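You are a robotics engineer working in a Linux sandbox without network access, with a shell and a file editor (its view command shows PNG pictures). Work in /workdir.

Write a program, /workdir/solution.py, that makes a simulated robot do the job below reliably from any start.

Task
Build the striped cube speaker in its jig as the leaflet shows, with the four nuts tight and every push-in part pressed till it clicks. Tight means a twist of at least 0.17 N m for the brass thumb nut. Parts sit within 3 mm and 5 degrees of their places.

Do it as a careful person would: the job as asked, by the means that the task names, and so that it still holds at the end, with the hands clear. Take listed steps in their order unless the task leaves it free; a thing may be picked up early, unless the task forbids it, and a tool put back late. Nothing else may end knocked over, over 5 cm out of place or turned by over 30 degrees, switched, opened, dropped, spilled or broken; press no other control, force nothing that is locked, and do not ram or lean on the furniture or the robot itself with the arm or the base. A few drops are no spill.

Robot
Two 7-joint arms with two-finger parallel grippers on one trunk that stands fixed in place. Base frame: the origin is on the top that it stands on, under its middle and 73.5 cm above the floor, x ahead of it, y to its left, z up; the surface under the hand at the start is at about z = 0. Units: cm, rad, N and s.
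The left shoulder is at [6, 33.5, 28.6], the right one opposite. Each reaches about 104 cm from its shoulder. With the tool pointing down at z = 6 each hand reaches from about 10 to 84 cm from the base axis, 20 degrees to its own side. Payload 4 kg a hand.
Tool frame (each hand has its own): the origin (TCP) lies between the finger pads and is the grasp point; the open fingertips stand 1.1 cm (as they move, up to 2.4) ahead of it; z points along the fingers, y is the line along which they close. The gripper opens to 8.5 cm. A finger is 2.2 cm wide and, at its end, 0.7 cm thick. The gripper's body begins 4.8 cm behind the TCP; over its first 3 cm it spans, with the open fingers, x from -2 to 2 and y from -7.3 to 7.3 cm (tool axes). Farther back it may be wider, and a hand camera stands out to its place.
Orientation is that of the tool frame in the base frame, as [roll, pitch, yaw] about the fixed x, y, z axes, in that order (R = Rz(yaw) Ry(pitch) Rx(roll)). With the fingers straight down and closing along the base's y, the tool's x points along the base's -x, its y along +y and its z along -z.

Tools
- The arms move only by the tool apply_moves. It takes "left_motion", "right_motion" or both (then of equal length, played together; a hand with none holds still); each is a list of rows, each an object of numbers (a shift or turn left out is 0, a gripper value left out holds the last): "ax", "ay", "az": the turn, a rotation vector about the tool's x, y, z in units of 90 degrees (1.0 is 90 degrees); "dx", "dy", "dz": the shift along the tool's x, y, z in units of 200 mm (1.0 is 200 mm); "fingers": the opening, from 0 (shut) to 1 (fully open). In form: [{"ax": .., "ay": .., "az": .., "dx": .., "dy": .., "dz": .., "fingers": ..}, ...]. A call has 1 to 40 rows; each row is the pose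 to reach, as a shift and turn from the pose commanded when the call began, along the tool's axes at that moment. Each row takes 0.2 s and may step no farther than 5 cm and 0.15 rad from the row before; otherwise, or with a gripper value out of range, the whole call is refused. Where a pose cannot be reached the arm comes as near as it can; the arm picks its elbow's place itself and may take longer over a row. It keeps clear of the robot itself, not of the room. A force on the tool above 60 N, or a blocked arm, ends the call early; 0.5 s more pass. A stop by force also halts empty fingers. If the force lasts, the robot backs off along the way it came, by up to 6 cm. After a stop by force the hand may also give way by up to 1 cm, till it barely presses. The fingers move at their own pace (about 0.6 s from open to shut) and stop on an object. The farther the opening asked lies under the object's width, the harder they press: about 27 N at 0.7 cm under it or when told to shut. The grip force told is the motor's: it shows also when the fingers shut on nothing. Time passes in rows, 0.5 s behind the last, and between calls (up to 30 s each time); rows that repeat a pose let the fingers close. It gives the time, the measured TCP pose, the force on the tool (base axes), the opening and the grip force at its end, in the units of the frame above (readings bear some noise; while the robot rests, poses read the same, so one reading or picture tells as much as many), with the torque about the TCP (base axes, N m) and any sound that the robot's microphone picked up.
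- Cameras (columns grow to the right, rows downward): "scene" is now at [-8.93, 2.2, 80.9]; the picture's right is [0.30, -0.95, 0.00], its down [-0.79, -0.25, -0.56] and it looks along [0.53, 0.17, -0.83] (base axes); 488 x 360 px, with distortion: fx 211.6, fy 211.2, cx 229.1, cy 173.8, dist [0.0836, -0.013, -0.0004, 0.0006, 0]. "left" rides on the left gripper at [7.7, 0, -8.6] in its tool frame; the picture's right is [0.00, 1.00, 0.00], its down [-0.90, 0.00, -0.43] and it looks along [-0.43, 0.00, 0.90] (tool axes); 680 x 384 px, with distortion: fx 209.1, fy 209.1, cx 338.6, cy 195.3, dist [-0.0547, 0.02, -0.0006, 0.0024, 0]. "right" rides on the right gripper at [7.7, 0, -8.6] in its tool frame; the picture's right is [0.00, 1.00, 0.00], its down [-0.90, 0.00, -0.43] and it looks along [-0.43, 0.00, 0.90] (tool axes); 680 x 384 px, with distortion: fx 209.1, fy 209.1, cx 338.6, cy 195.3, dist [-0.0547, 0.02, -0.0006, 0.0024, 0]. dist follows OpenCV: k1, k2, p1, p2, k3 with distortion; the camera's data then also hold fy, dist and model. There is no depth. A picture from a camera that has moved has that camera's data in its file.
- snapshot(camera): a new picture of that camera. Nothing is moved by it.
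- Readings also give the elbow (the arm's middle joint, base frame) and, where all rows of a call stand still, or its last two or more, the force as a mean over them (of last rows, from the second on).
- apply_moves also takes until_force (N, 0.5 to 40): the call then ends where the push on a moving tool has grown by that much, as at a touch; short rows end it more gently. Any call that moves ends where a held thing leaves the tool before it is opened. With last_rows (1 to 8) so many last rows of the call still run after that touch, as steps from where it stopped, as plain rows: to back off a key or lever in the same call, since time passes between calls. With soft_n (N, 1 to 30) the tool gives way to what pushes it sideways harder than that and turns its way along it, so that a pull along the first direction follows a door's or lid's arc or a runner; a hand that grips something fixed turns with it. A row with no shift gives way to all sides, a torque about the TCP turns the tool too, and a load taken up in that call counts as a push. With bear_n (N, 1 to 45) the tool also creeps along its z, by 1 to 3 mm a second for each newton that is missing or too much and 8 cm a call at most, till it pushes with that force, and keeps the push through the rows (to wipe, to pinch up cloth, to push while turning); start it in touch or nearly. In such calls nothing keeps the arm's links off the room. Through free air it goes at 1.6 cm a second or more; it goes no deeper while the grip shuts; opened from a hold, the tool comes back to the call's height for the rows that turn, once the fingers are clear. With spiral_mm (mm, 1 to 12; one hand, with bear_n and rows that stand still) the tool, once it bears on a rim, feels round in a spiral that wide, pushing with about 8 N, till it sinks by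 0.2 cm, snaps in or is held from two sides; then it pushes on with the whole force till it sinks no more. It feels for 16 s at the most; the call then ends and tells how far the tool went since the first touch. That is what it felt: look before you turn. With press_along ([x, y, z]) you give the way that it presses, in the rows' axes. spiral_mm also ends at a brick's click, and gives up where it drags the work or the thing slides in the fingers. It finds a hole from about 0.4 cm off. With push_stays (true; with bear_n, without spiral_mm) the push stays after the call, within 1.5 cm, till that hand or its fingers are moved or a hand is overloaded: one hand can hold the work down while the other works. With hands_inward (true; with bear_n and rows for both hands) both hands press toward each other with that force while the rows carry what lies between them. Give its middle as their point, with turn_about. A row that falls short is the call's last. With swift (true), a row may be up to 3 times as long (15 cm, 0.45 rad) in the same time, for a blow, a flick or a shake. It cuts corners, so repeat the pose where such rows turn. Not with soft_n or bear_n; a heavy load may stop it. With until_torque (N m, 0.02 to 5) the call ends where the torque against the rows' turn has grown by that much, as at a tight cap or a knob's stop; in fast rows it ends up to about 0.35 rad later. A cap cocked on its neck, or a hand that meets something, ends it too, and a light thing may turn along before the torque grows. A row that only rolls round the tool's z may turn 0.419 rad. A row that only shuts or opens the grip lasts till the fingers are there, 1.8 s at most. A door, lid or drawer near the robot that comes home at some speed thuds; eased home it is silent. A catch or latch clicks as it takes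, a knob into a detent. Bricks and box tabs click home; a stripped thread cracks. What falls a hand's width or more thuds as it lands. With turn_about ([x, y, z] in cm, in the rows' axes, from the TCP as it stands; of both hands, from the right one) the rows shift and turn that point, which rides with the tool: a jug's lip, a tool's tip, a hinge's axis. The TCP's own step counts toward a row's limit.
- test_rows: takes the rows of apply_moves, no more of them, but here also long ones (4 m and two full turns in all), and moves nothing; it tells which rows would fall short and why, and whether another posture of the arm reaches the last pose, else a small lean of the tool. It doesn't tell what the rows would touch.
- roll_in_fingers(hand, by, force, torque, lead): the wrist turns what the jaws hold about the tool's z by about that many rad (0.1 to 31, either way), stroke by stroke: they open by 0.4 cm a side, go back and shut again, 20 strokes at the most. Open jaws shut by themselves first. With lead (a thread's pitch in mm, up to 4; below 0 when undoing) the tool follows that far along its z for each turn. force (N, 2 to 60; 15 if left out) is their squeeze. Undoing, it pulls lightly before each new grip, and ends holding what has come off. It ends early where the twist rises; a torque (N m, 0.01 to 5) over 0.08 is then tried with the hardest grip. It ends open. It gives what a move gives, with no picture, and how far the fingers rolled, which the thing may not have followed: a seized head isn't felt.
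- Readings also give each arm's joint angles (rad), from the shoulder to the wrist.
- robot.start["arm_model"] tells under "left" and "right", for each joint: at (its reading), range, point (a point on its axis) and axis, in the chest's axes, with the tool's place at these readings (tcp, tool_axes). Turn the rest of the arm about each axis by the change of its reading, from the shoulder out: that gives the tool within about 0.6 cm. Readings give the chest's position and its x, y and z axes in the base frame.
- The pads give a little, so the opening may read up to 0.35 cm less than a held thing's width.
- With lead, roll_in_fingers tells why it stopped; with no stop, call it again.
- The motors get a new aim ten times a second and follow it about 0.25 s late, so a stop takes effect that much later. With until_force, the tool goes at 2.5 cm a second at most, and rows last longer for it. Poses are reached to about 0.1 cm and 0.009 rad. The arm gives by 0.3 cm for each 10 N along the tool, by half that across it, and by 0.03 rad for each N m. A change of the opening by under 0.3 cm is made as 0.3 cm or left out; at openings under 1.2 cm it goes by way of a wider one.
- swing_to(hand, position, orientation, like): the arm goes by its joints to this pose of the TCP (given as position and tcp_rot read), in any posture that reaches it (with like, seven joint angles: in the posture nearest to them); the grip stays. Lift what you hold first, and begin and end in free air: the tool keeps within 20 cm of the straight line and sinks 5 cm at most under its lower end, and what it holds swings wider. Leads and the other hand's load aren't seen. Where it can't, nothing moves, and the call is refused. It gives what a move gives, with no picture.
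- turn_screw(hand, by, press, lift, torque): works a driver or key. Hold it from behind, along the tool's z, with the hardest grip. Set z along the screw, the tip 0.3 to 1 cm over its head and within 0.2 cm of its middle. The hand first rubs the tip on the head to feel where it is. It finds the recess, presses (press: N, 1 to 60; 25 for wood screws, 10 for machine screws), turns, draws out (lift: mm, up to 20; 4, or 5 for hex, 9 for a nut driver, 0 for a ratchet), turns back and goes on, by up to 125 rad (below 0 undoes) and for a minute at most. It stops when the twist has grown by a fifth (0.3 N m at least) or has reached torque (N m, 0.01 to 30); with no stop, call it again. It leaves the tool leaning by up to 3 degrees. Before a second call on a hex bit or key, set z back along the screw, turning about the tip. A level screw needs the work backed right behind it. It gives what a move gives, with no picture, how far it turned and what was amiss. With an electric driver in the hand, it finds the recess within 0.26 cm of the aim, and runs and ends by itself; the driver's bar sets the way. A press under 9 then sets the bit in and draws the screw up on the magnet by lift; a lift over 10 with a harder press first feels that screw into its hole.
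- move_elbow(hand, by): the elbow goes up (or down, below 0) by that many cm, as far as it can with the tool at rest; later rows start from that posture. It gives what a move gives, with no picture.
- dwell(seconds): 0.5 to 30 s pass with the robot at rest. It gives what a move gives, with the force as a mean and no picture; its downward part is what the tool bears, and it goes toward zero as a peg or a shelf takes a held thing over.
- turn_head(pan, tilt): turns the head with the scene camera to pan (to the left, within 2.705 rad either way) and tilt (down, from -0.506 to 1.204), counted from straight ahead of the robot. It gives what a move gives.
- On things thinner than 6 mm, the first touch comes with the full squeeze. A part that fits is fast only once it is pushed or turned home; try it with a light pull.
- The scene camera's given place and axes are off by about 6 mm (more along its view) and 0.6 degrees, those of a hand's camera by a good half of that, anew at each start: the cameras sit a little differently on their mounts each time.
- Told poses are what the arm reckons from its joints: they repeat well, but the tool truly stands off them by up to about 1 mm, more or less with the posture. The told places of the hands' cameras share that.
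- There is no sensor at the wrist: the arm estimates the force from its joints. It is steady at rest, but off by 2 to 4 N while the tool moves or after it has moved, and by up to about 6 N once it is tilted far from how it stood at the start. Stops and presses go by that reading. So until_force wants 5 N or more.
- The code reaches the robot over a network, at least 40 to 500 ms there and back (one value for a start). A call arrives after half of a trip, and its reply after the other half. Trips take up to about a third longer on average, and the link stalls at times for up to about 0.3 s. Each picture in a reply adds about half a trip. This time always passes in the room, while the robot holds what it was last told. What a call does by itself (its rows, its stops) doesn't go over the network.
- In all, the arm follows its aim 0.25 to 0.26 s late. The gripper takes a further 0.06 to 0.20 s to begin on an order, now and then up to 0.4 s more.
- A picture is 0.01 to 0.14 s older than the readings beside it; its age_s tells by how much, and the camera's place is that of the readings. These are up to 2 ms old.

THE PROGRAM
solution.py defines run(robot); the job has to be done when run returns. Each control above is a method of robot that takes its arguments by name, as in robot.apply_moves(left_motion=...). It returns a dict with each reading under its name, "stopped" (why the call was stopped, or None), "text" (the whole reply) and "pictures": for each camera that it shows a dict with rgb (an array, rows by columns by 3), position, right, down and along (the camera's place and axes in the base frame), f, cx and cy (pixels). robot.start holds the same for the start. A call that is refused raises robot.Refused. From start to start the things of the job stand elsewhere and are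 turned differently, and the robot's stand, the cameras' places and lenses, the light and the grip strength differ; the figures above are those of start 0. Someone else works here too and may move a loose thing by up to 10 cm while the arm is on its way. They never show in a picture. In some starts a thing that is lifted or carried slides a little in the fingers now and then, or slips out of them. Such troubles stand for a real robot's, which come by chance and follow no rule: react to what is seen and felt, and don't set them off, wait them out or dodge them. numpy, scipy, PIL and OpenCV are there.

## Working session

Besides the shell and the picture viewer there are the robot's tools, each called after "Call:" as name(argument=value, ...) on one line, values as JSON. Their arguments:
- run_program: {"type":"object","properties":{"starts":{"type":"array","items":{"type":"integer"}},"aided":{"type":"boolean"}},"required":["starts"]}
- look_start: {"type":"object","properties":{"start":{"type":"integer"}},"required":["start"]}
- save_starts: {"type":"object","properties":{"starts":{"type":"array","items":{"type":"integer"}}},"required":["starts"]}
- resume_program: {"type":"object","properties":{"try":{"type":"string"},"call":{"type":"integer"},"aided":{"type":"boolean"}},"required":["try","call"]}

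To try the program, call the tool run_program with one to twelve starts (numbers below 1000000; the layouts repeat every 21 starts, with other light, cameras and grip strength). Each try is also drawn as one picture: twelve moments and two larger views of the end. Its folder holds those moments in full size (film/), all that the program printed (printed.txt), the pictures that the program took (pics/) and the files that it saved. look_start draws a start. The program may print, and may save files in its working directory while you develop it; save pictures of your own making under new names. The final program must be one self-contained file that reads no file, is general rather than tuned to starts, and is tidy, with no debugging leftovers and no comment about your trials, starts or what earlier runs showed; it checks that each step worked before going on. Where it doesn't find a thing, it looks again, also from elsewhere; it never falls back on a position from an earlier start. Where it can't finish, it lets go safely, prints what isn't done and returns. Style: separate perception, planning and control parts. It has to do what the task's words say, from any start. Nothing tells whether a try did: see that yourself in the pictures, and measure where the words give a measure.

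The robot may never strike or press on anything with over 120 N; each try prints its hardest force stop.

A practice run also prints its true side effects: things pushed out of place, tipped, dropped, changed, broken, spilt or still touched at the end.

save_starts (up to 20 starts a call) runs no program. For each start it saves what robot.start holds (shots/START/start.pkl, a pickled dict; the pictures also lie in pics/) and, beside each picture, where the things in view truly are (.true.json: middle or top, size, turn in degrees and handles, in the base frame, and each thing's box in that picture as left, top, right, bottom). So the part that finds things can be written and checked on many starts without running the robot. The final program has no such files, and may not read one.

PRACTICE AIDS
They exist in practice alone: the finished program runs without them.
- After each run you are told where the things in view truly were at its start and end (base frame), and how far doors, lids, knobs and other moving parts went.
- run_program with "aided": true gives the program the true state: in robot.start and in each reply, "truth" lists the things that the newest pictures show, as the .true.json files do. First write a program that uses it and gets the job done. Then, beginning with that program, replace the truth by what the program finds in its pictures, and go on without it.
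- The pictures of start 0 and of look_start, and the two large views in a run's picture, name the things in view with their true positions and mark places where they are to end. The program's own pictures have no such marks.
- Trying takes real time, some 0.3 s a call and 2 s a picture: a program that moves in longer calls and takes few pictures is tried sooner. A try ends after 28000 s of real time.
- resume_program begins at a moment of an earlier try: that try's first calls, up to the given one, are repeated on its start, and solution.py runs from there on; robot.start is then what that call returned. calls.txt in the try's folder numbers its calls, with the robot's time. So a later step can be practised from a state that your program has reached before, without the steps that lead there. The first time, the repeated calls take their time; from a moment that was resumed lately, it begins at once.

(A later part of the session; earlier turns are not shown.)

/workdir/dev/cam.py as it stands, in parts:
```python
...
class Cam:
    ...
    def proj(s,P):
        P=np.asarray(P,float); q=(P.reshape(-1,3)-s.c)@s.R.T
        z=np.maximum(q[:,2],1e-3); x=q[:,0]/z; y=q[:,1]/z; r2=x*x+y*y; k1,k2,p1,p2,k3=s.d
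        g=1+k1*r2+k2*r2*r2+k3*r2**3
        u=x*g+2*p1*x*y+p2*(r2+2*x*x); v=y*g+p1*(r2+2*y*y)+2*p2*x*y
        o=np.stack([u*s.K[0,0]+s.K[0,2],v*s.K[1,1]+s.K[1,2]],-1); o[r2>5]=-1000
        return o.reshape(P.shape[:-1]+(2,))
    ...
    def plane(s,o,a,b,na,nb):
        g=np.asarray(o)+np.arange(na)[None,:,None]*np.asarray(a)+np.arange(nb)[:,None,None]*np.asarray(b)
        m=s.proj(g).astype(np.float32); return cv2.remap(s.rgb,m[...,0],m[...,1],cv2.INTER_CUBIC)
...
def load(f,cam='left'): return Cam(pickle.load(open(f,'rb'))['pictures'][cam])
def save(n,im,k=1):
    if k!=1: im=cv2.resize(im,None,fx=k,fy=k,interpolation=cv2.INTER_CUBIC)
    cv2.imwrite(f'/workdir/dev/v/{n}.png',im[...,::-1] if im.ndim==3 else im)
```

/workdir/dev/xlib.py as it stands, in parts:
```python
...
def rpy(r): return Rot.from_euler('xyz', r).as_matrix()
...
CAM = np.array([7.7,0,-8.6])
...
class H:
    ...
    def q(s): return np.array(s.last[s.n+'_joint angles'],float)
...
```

View /workdir/dev/v/a.png

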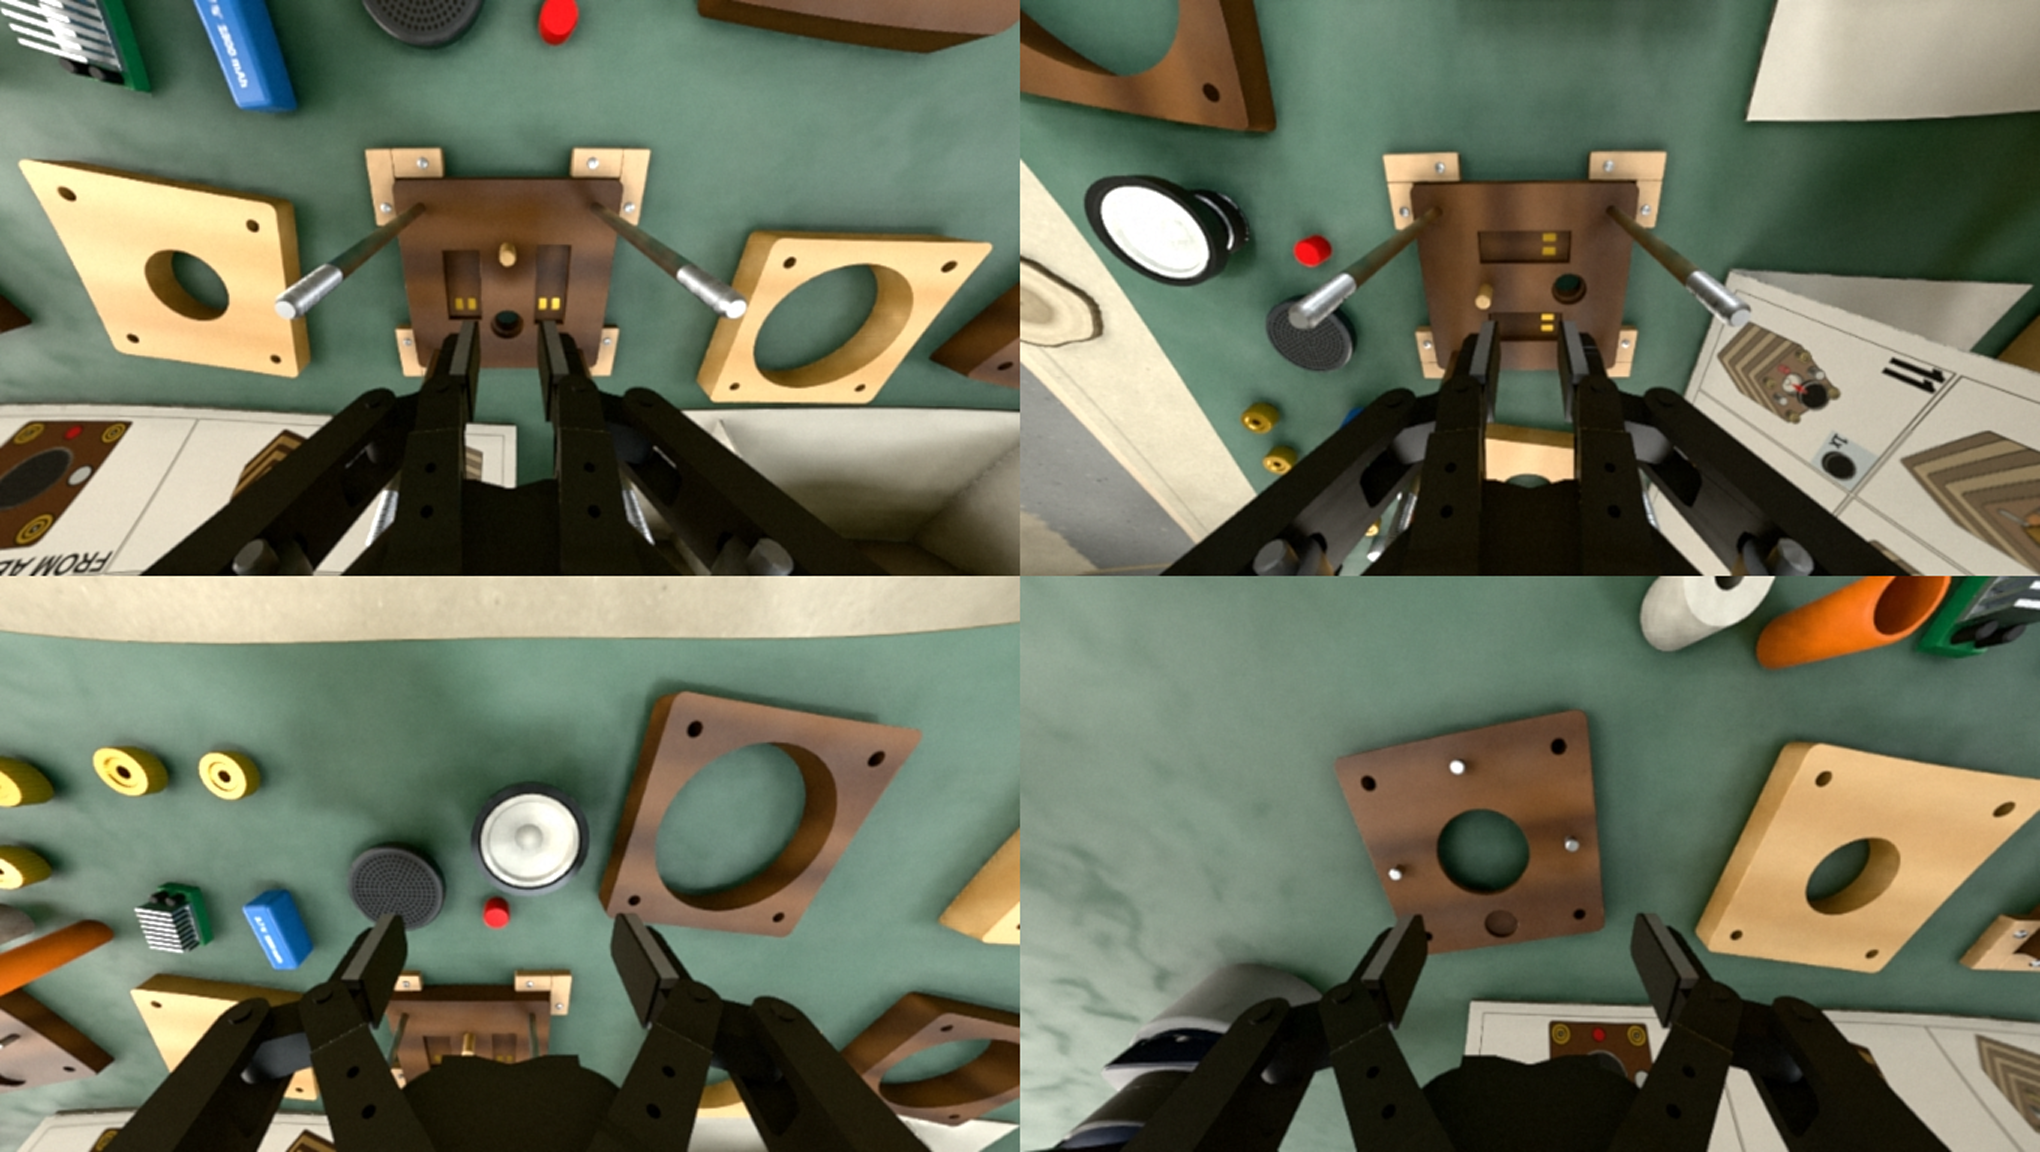

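View /workdir/dev/v/b.png

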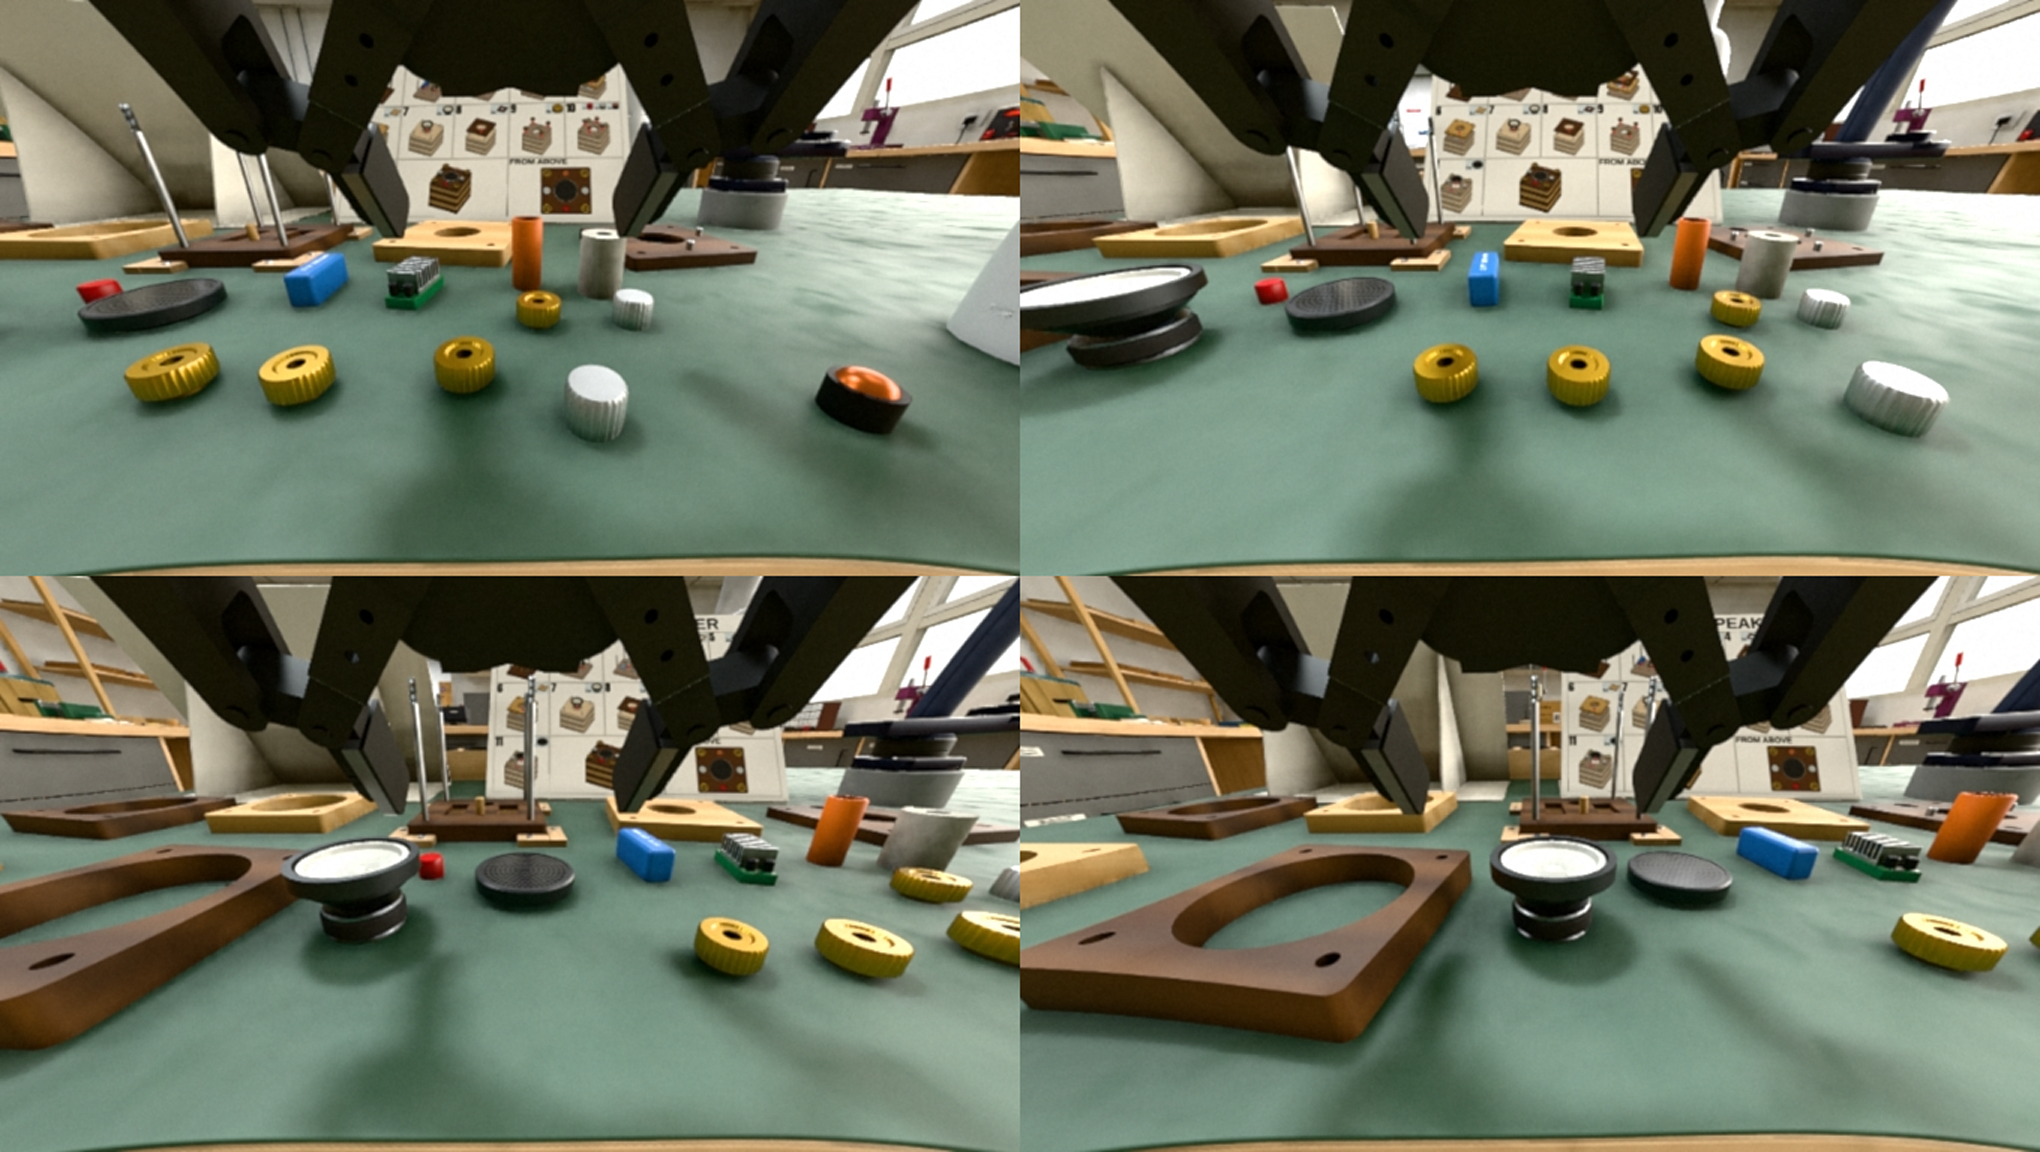

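```bash
cd /workdir/dev; python3 -c "
from cam import *
from xlib import *
for f in [f'../runs/005_start0/g{i}.pkl' for i in range(0,24,3)]+[f'../shots/{s}/start.pkl' for s in range(6)]:
    r=pickle.load(open(f,'rb'));c=Cam(r['pictures']['left'])
    if 'left_position' not in r: print(r.keys(), r['text']); continue
    R=rpy(r['left_tcp_rot']);print((R.T@(c.c-r['left_position'])).round(3),(c.R@R).round(4).ravel())
"
```

```text
dict_keys(['stopped', 'text', 'taken', 'pictures']) taken
dict_keys(['stopped', 'text', 'taken', 'pictures']) taken
dict_keys(['stopped', 'text', 'taken', 'pictures']) taken
dict_keys(['stopped', 'text', 'taken', 'pictures']) taken
dict_keys(['stopped', 'text', 'taken', 'pictures']) taken
dict_keys(['stopped', 'text', 'taken', 'pictures']) taken
dict_keys(['stopped', 'text', 'taken', 'pictures']) taken
dict_keys(['stopped', 'text', 'taken', 'pictures']) taken
[ 7.68   0.013 -8.65 ] [ 2.000e-04  1.000e+00 -5.000e-04 -9.024e-01 -1.000e-04 -4.308e-01
 -4.308e-01  5.000e-04  9.024e-01]
[ 7.65  -0.012 -8.73 ] [-1.600e-03  1.000e+00 -1.000e-04 -9.024e-01 -1.500e-03 -4.309e-01
 -4.309e-01 -6.000e-04  9.024e-01]
[ 7.71   0.033 -8.72 ] [ 2.000e-04  1.000e+00  2.300e-03 -9.025e-01  1.200e-03 -4.306e-01
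 -4.306e-01 -2.000e-03  9.025e-01]
[ 7.617e+00  1.000e-03 -8.515e+00] [-0.0022  1.     -0.001  -0.9024 -0.0024 -0.4308 -0.4308 -0.      0.9024]
[ 7.658  0.053 -8.715] [ 2.000e-04  1.000e+00  1.000e-04 -9.021e-01  3.000e-04 -4.316e-01
 -4.316e-01  0.000e+00  9.021e-01]
[ 7.72   0.018 -8.71 ] [-3.000e-04  1.000e+00  0.000e+00 -9.024e-01 -2.000e-04 -4.308e-01
 -4.308e-01 -1.000e-04  9.024e-01]
```

```bash
cd /workdir/dev; python3 -c "
from cam import *
from xlib import *
import re
rows=[]
for l in open('../runs/005_start0/printed.txt'):
    m=re.search(r'-> \[(.*?)\] (\[.*?\])',l)
    if m: rows.append((np.array(m[1].split(),float),eval(m[2])))
np.set_printoptions(suppress=True,linewidth=200)
for i in range(24):
    c=load(f'../runs/005_start0/g{i}.pkl')
    b=min(rows,key=lambda r:np.linalg.norm(rpy(r[1]).T@(c.c-r[0])-CAM)+10*abs((c.R@rpy(r[1]))[0,1]-1))
    R=rpy(b[1]);print(i,b[0],(R.T@(c.c-b[0])).round(3),(c.R@R).round(4).ravel()[[0,2,5]])
"
```

```text
0 [56.92 11.82 16.  ] [ 7.703  0.014 -8.725] [ 0.0005 -0.002  -0.4302]
1 [57.02 11.79  9.03] [ 7.718  0.016 -8.675] [ 0.0012 -0.0006 -0.4305]
2 [56.97 11.76 19.88] [ 7.703 -0.044 -8.695] [ 0.0001 -0.0007 -0.4291]
3 [57.01 11.78  9.02] [ 7.693 -0.049 -8.725] [-0.0006 -0.0009 -0.4294]
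4 [60.02 28.03  8.03] [ 7.697 -0.003 -8.695] [ 0.0003 -0.0005 -0.4301]
5 [52.96 26.89  7.97] [ 7.746  0.058 -8.717] [-0.0004  0.0025 -0.4307]
6 [44.98 23.07  8.05] [ 7.717  0.078 -8.725] [ 0.0003 -0.0003 -0.4311]
7 [38.02 22.97  8.02] [ 7.707  0.083 -8.725] [-0.0003  0.0019 -0.4311]
8 [31.01 22.06  8.07] [ 7.679  0.102 -8.714] [-0.0013  0.0008 -0.4305]
9 [27.98 22.01  8.09] [ 7.727  0.076 -8.595] [ 0.0001  0.0013 -0.4312]
10 [32.09 32.97  7.89] [ 7.665 -0.006 -8.721] [ 0.0006 -0.0012 -0.4272]
11 [22.   11.98 15.02] [ 7.713  0.044 -8.685] [ 0.0002 -0.001  -0.43  ]
12 [19.92 12.03  7.  ] [ 7.75   0.024 -8.71 ] [-0.0005 -0.0007 -0.4308]
13 [36.97 10.08  7.89] [ 7.72  -0.032 -8.7  ] [-0.0003 -0.0041 -0.4313]
14 [32.04 31.46  6.83] [ 7.58   0.024 -8.774] [-0.0012 -0.0007 -0.4276]
15 [42.06 31.55  7.04] [ 7.646 -0.037 -8.643] [-0.001  -0.0026 -0.4307]
16 [54.01 31.45  6.93] [ 7.628 -0.019 -8.723] [-0.002  -0.0045 -0.4316]
17 [61.91 31.59  7.01] [ 7.589  0.054 -8.639] [-0.0023 -0.0038 -0.4306]
18 [72.02 29.92  7.94] [ 7.757 -0.079 -8.564] [ 0.0006 -0.0019 -0.4315]
19 [67.91 30.05 11.98] [ 7.705 -0.053 -8.719] [ 0.0006 -0.0007 -0.4297]
20 [88.01 22.02 14.87] [ 7.828  0.121 -8.76 ] [-0.0008 -0.0014 -0.4247]
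21 [95.   21.99 10.15] [ 7.698 -0.035 -8.613] [ 0.0008  0.0006 -0.4279]
22 [21.96 30.   14.97] [ 7.683 -0.02  -8.74 ] [-0.0005  0.0008 -0.4304]
23 [19.96 32.01  8.06] [ 7.633 -0.063 -8.755] [ 0.0015  0.0012 -0.426 ]
```

```bash
cd /workdir/dev; cat >> cam.py <<'E'
def rect(c,x,y,z,h=8,k=0.025,grid=True):
    n=int(2*h/k); im=c.plane([x-h,y+h,z],[k,0,0],[0,-k,0],n,n).copy()
    if grid:
        for i in range(-int(h),int(h)+1):
            t=int((i+h)/k); cv2.line(im,(t,0),(t,10),(255,0,255),1); cv2.line(im,(0,t),(10,t),(255,0,255),1)
            cv2.putText(im,str(i),(t-4,22),0,.35,(255,0,255)); cv2.putText(im,str(-i),(12,t+4),0,.35,(255,0,255))
    return im
E
python3 -c "
from cam import *
g=[load(f'../runs/005_start0/g{i}.pkl') for i in range(24)]
save('a',np.vstack([np.hstack([rect(g[0],57,12,1.6),rect(g[3],57,12,1.6),rect(g[18],72.5,30.3,1.9)]),np.hstack([rect(g[12],17.6,13.5,1.2),rect(g[13],37.6,12,1.6),rect(g[5],56,28,1.2)])]))
"
```

```text
(no output)
```

View /workdir/dev/v/a.png

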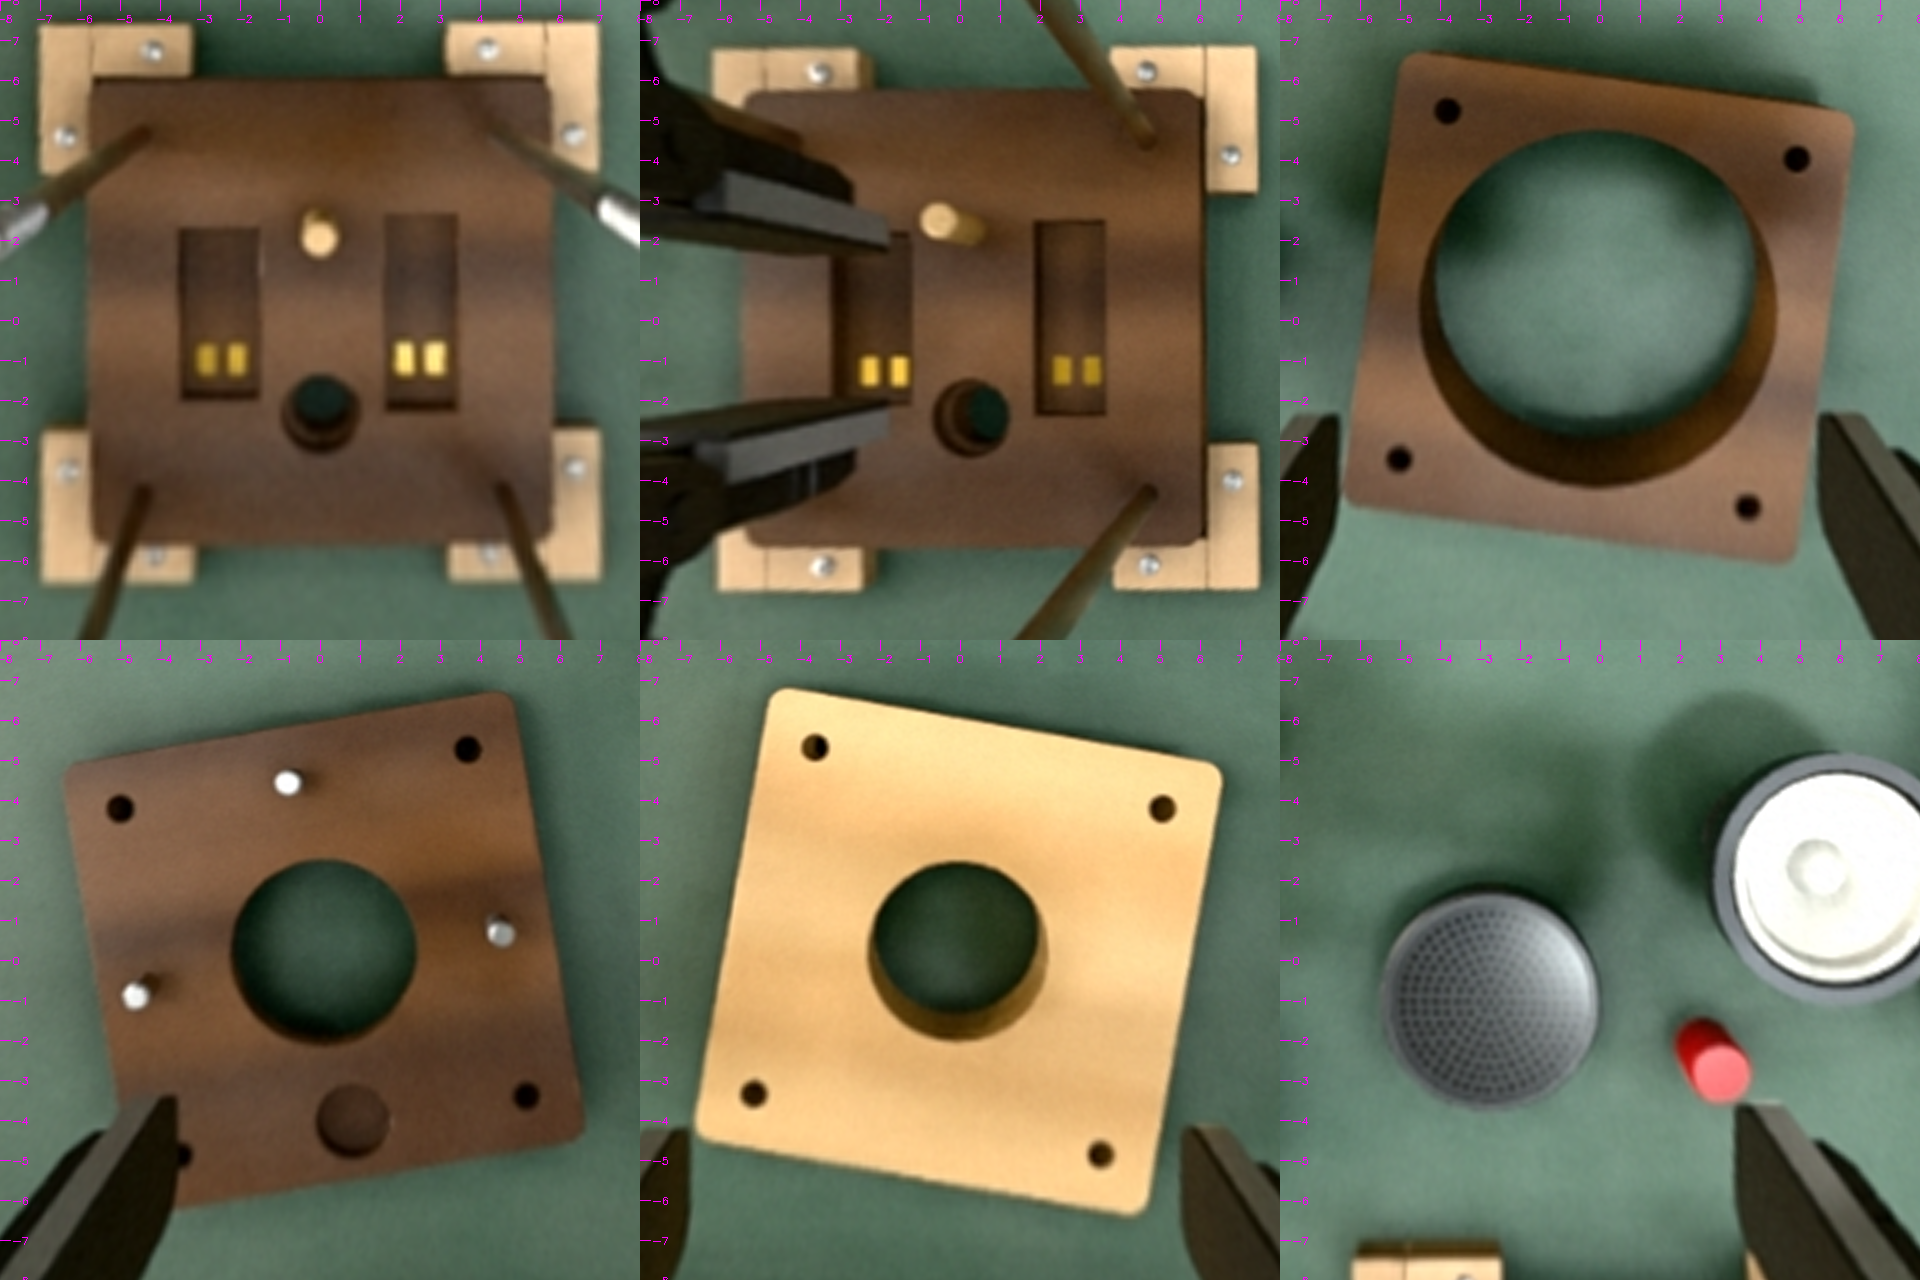

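```bash
cd /workdir/dev; cat > ba.py <<'E'
from cam import *
from scipy.spatial.transform import Rotation as Rot
from scipy.optimize import least_squares
import copy
np.set_printoptions(suppress=True,linewidth=200,precision=3)
MR=np.array([[0,1,0],[-.9024,0,-.4308],[-.4308,0,.9024]]);MP=np.array([7.7,0,-8.65])
def corr(c,m):
    c=copy.copy(c); c.c=c.c+m[:3]@c.R; c.R=Rot.from_rotvec(m[3:6]).as_matrix().T@c.R; return c
def box(x,y,z): return np.array([[a,b,c] for a in x for b in y for c in z],float)
def gmask(c0,c,w,mar=4):
    Rt=c0.R.T@MR; pt=c0.c-Rt@MP; h=w/2; tip=np.sqrt(5.715**2-(h-.5)**2)-3.21
    M=np.zeros((384,680),np.uint8)
    for s in (1,-1):
        for B in (box([-1.1,1.1],[h,h+1.25],[tip-3.9,tip]),np.vstack([box([-1.95,1.95],[h-.1,h+3.1],[tip-4.0]),box([-1.95,1.95],[.5,7.4],[-6.5])]),box([-2,2],[0,3.75],[-4.7,-6.5])):
            P=(B*[1,s,1])@Rt.T+pt; q=(P-c.c)@c.R.T; uv=q[:,:2]/q[:,2:]*209+[338.6,195.3]
            cv2.fillConvexPoly(M,cv2.convexHull(np.round(uv).astype(np.int32)),1)
    M[340:]=1
    return cv2.dilate(M,np.ones((2*mar+1,)*2,np.uint8))
def circ(x,y,z,r,n=24):
    a=np.arange(n)*2*np.pi/n; P=np.c_[x+r*np.cos(a),y+r*np.sin(a),np.full(n,z)]; return P,np.c_[-np.sin(a),np.cos(a),0*a]
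def seg(a,b,n=12):
    a=np.array(a,float);b=np.array(b,float);t=(np.arange(n)+.5)/n; return a+t[:,None]*(b-a),np.tile((b-a)/np.linalg.norm(b-a),(n,1))
def rectangle(x,y,z,a,b,n=12,cut=0.1):
    return cat([seg([x-a+cut,y+s*b,z],[x+a-cut,y+s*b,z],n) for s in(1,-1)]+[seg([x+s*a,y-b+cut,z],[x+s*a,y+b-cut,z],n) for s in (1,-1)])
def cat(L): return np.vstack([l[0] for l in L]),np.vstack([l[1] for l in L])
def place(PT,x,y,a):
    R=Rot.from_euler('z',a).as_matrix(); return PT[0]@R.T+[x,y,0],PT[1]@R.T
def search(c,P,T,R,mask,thr=6):
    u=c.proj(P); t=c.proj(P+.01*T)-u; t/=np.linalg.norm(t,axis=1)[:,None]+1e-12; n=np.c_[t[:,1],-t[:,0]]
    s=np.arange(-R-1,R+1.01,.5); g=(u[:,None]+s[None,:,None]*n[:,None]).astype(np.float32)
    pr=cv2.remap(c.rgb.astype(np.float32),g[...,0],g[...,1],cv2.INTER_CUBIC)
    d=np.linalg.norm(pr[:,2:]-pr[:,:-2],axis=2); s=s[1:-1]
    pk=(d[:,1:-1]>=d[:,2:])&(d[:,1:-1]>d[:,:-2]); sc=np.sqrt(d[:,1:-1])*pk*np.exp(-.5*(s[1:-1]/R)**2); k=sc.argmax(1)+1; i=np.arange(len(k))
    a,b,e=d[i,k-1],d[i,k],d[i,k+1]; o=s[k]+.25*(a-e)/np.minimum(a-2*b+e,-1e-6)
    ui=np.round(u).astype(int); ok=(ui[:,0]>5)&(ui[:,0]<674)&(ui[:,1]>5)&(ui[:,1]<378)&(sc.max(1)>0)&(b>thr)
    ok[ok]&=mask[ui[ok,1],ui[ok,0]]==0
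    return u+o[:,None]*n,n,ok
def draw(c,P,k=3,col=(255,0,255),im=None):
    if im is None: im=cv2.resize(c.rgb,None,fx=k,fy=k,interpolation=cv2.INTER_CUBIC)
    for u in c.proj(P):
        if np.abs(u).max()<900: cv2.circle(im,tuple(int(round(((v+.5)*k-.5)*16)) for v in u),16,col,-1,cv2.LINE_AA,4)
    return im
E
cat > ba1.py <<'E'
from ba import *
g=[load(f'../runs/005_start0/g{i}.pkl') for i in range(24)]
W=[8.5]*24;W[1]=W[3]=2.57
names=dict(hs=6,pitch=4.6,rh=.36,ring_r=4.65,ring_h=1.9,board_r=2.35,board_h=1.6,front_r=2.42,front_h=1.2,tw_r=.97,tw_y=4.5,base_h=1.6)
objs=[('ring',72.5,30.3,172),('ring',77.6,8.9,178),('ring',95.4,29,178),('ring',95.5,9.7,166),('board',37.6,12,170),('front',17.6,13.5,-171),('base',57,12,180)]
def model(kind,D):
    z=D[kind+'_h'];L=[rectangle(0,0,z,6,6,14,.8)]
    if kind!='base': L+=[circ(0,0,z,D[kind+'_r'],36)]+[circ(a*D['pitch'],b*D['pitch'],z,D['rh'],12) for a in(1,-1) for b in (1,-1)]
    if kind=='front': L+=[circ(0,D['tw_y'],z,D['tw_r'],16)]
    return cat(L)
keys=[k for k in names if k not in('hs','ring_h','board_h')]
import sys
pv=len(sys.argv)>1
x=np.r_[[0,0,-.55,0,0,0],[names[k] for k in keys],np.array([[o[1],o[2],np.radians(o[3])] for o in objs]).ravel(),np.zeros(24*6)]
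x[:3]=np.array([0,0,.55])@g[0].R.T
nk=len(keys);no=len(objs)
def unpack(x):
    D=dict(names);D.update(zip(keys,x[6:6+nk]));O=x[6+nk:6+nk+3*no].reshape(-1,3);V=x[6+nk+3*no:].reshape(-1,6)
    return D,O,[corr(corr(c,x[:6]),v) for c,v in zip(g,V)],[place(model(o[0],D),*p) for o,p in zip(objs,O)],V
def run(x,R,free):
    D,O,C,M,V=unpack(x);obs=[]
    for i,c in enumerate(C):
        if 14<=i<=17: continue
        mk=gmask(g[i],c,W[i])
        for j,(P,T) in enumerate(M):
            if np.linalg.norm(P.mean(0)-c.c)>33: continue
            u,n,ok=search(c,P,T,R,mk)
            if ok.sum()>20: obs.append((i,j,u[ok],n[ok],ok))
    def res(y):
        z=x.copy();z[free]=y;D,O,C,M,V=unpack(z)
        return np.concatenate([((C[i].proj(M[j][0][ok])-u)*n).sum(1) for i,j,u,n,ok in obs]+[(V*[10,10,10,200,200,200]).ravel()])
    r=least_squares(res,x[free],loss='cauchy',f_scale=max(.4,R/5),x_scale='jac',max_nfev=8);x=x.copy();x[free]=r.x
    print(R,len(r.fun),np.median(np.abs(r.fun)),x[:6]); return x
fr=np.arange(6+nk+3*no)
for R in (8,6,4,3): x=run(x,R,np.r_[0:6,6+nk:6+nk+3*no])
for R in (3,2,2): x=run(x,R,fr)
D,O,C,M,V=unpack(x);print({k:round(float(v),3) for k,v in D.items()});print(np.c_[O[:,:2],np.degrees(O[:,2])])
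for R in (2,2): x=run(x,R,np.arange(len(x)))
D,O,C,M,V=unpack(x);print({k:round(float(v),3) for k,v in D.items()});print(np.c_[O[:,:2],np.degrees(O[:,2])]);print(np.c_[V[:,:3],V[:,3:]*1000].round(2))
pickle.dump((x[:6],C,O),open('ba1.pkl','wb'))
P=np.vstack([m[0] for m in M]);save('a',np.vstack([draw(C[0],P),draw(C[12],P)]))
E
time python3 ba1.py
```

```text
8 3698 0.23209114398979352 [ 0.055  0.166 -0.643 -0.002 -0.002  0.005]
6 3588 0.19807059094692944 [ 0.051  0.159 -0.644 -0.002 -0.002  0.005]
4 3587 0.19183469786302404 [ 0.051  0.159 -0.643 -0.002 -0.002  0.005]
3 3586 0.18825219704219348 [ 0.052  0.16  -0.643 -0.002 -0.002  0.005]
3 3586 0.15039509661448308 [ 0.047  0.156 -0.643 -0.002 -0.002  0.005]
2 3584 0.14339179751424894 [ 0.048  0.155 -0.643 -0.002 -0.002  0.005]
2 3584 0.1410479271231903 [ 0.048  0.156 -0.643 -0.002 -0.002  0.005]
{'hs': 6.0, 'pitch': 4.598, 'rh': 0.337, 'ring_r': 4.679, 'ring_h': 1.9, 'board_r': 2.358, 'board_h': 1.6, 'front_r': 2.433, 'front_h': 1.199, 'tw_r': 0.968, 'tw_y': 4.486, 'base_h': 1.572}
[[  72.489   30.358  171.825]
 [  77.682    8.977  178.329]
 [  95.437   29.097  178.513]
 [  95.637    9.716  166.3  ]
 [  37.609   12.076  169.697]
 [  17.593   13.532 -170.626]
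 [  57.032   12.038  179.995]]
2 3584 0.10135422980530312 [ 0.027  0.154 -0.625 -0.004 -0.002  0.004]
2 3582 0.09809168807597415 [ 0.032  0.15  -0.63  -0.003 -0.002  0.005]
{'hs': 6.0, 'pitch': 4.596, 'rh': 0.337, 'ring_r': 4.674, 'ring_h': 1.9, 'board_r': 2.358, 'board_h': 1.6, 'front_r': 2.438, 'front_h': 1.184, 'tw_r': 0.972, 'tw_y': 4.496, 'base_h': 1.563}
[[  72.447   30.345  171.867]
 [  77.643    8.98   178.367]
 [  95.324   29.103  178.55 ]
 [  95.504    9.766  166.366]
 [  37.582   12.065  169.714]
 [  17.581   13.502 -170.616]
 [  56.997   12.029  180.029]]
[[-0.01  0.   -0.01  0.89 -0.06 -0.18]
 [-0.02  0.   -0.01  1.1  -0.06  0.32]
 [ 0.01  0.    0.   -0.46  1.74 -1.35]
 [ 0.02  0.02 -0.01  0.23  0.13  0.1 ]
 [-0.02 -0.01  0.01  0.28 -0.51  0.01]
 [ 0.01 -0.   -0.01 -0.86 -0.37  0.64]
 [-0.01  0.    0.    1.03  0.21  0.35]
 [-0.   -0.    0.05  0.45 -0.1   0.66]
 [ 0.   -0.02  0.02  0.94  0.08  0.33]
 [-0.    0.02  0.01  0.23 -0.56  0.78]
 [ 0.   -0.    0.   -0.   -0.   -0.  ]
 [ 0.01  0.   -0.02  0.4  -1.19 -0.19]
 [ 0.02  0.   -0.01 -0.11 -1.35  0.1 ]
 [ 0.01 -0.02  0.   -0.72  0.03 -0.52]
 [-0.    0.   -0.    0.    0.   -0.  ]
 [-0.    0.    0.    0.   -0.   -0.  ]
 [-0.    0.    0.    0.   -0.    0.  ]
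 [-0.    0.   -0.    0.    0.   -0.  ]
 [ 0.   -0.    0.01 -0.22 -0.94 -0.61]
 [ 0.01  0.01  0.01 -0.43  0.83 -0.38]
 [-0.02  0.11  0.02 -0.29  0.46 -0.35]
 [-0.01  0.08 -0.   -0.79  0.03 -0.34]
 [ 0.   -0.05 -0.03 -0.57  1.43  0.08]
 [-0.01 -0.03 -0.03 -0.78  0.67  0.27]]
real	0m13.500s
user	0m18.403s
sys	0m0.168s
```

```bash
cd /workdir/dev; cat > m1.py <<'E'
from ba import *
m,C,O=pickle.load(open('ba1.pkl','rb'))
def grid(im,h,k,z0=None,st=.5):
    im=im.copy();H,W=im.shape[:2]
    for i in np.arange(-h,h+.01,st):
        t=int(round((i+h)/k)); im[::4,t:t+1]=(255,0,255) if abs(i%1)<.01 else (0,255,255); cv2.putText(im,f'{i:g}',(t+2,10),0,.35,(255,255,0))
    for i in np.arange(0,H*k,st):
        t=int(round(i/k)); im[t:t+1,::4]=(255,0,255) if abs(i%1)<.01 else (0,255,255); cv2.putText(im,f'{(h if z0 is None else z0)-i:g}',(2,t-2),0,.35,(255,255,0))
    return im
def top(c,x,y,z,h,n=600):
    k=2*h/n;return grid(c.plane([x-h,y+h,z],[k,0,0],[0,-k,0],n,n),h,k)
def side(c,x,y,z0,h,n=600):
    k=2*h/n;d=np.array([x,y,0])-c.c;d[2]=0;d/=np.linalg.norm(d);r=np.array([d[1],-d[0],0])
    return grid(c.plane(np.array([x,y,z0])-h*r,k*r,[0,0,-k],n,n),h,k,z0)
if __name__=='__main__':
    x,y=O[6,:2]
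    save('a',np.hstack([top(C[1],x,y,1.6,4,900),top(C[2],x,y,1.6,4,900)]))
E
python3 m1.py
```

```text
(no output)
```

View /workdir/dev/v/a.png

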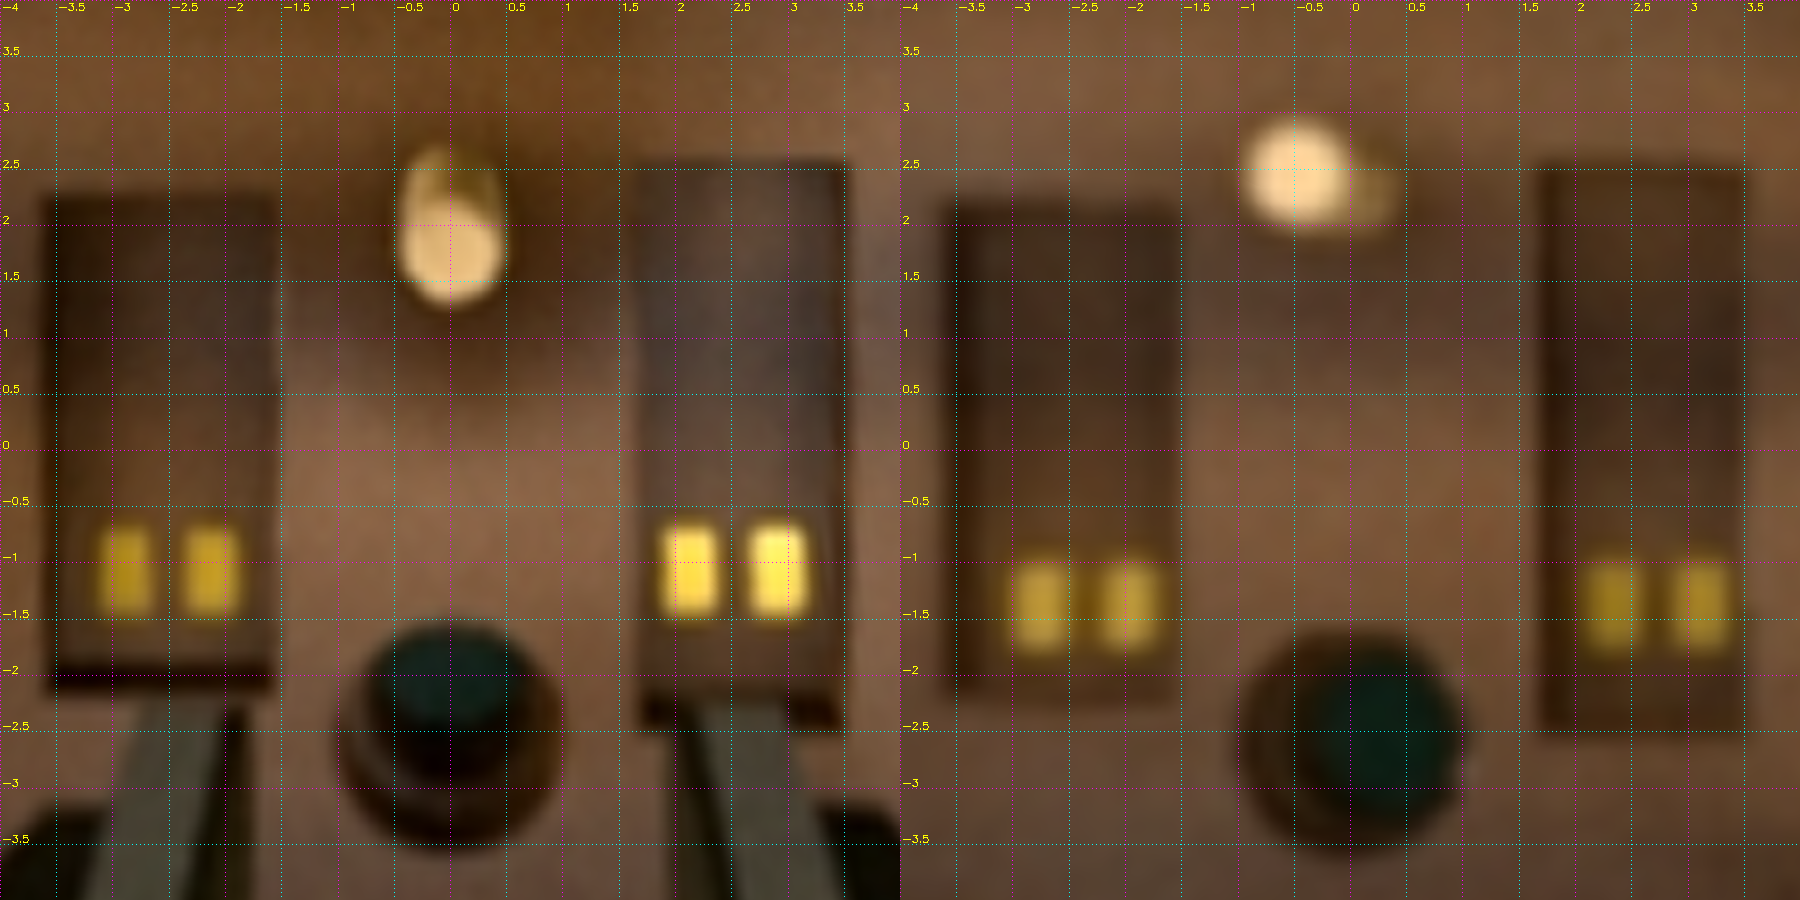

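```bash
cd /workdir/dev; cat > m2.py <<'E'
from m1 import *
x,y=O[6,:2]
def T(*a): return tri([C[i] for i,_ in a],[u for _,u in a])
ims=[side(C[17],61.0,30.55,5,3,480),side(C[16],53.2,27.1,3,3,480),side(C[15],40.3,33.75,2.5,1.5,480),side(C[14],20.0,35.3,2.5,1.5,480),
 side(C[14],29.5,35.5,2.5,1.5,480),side(C[16],58.9,25.7,2.5,1.5,480),side(C[16],x-4.6,y+4.6,14,1.5,480),side(C[16],x,y+2.3,4,1.5,480)]
save('a',np.vstack([np.hstack(ims[:4]),np.hstack(ims[4:])]))
E
python3 m2.py
```

```text
(no output)
```

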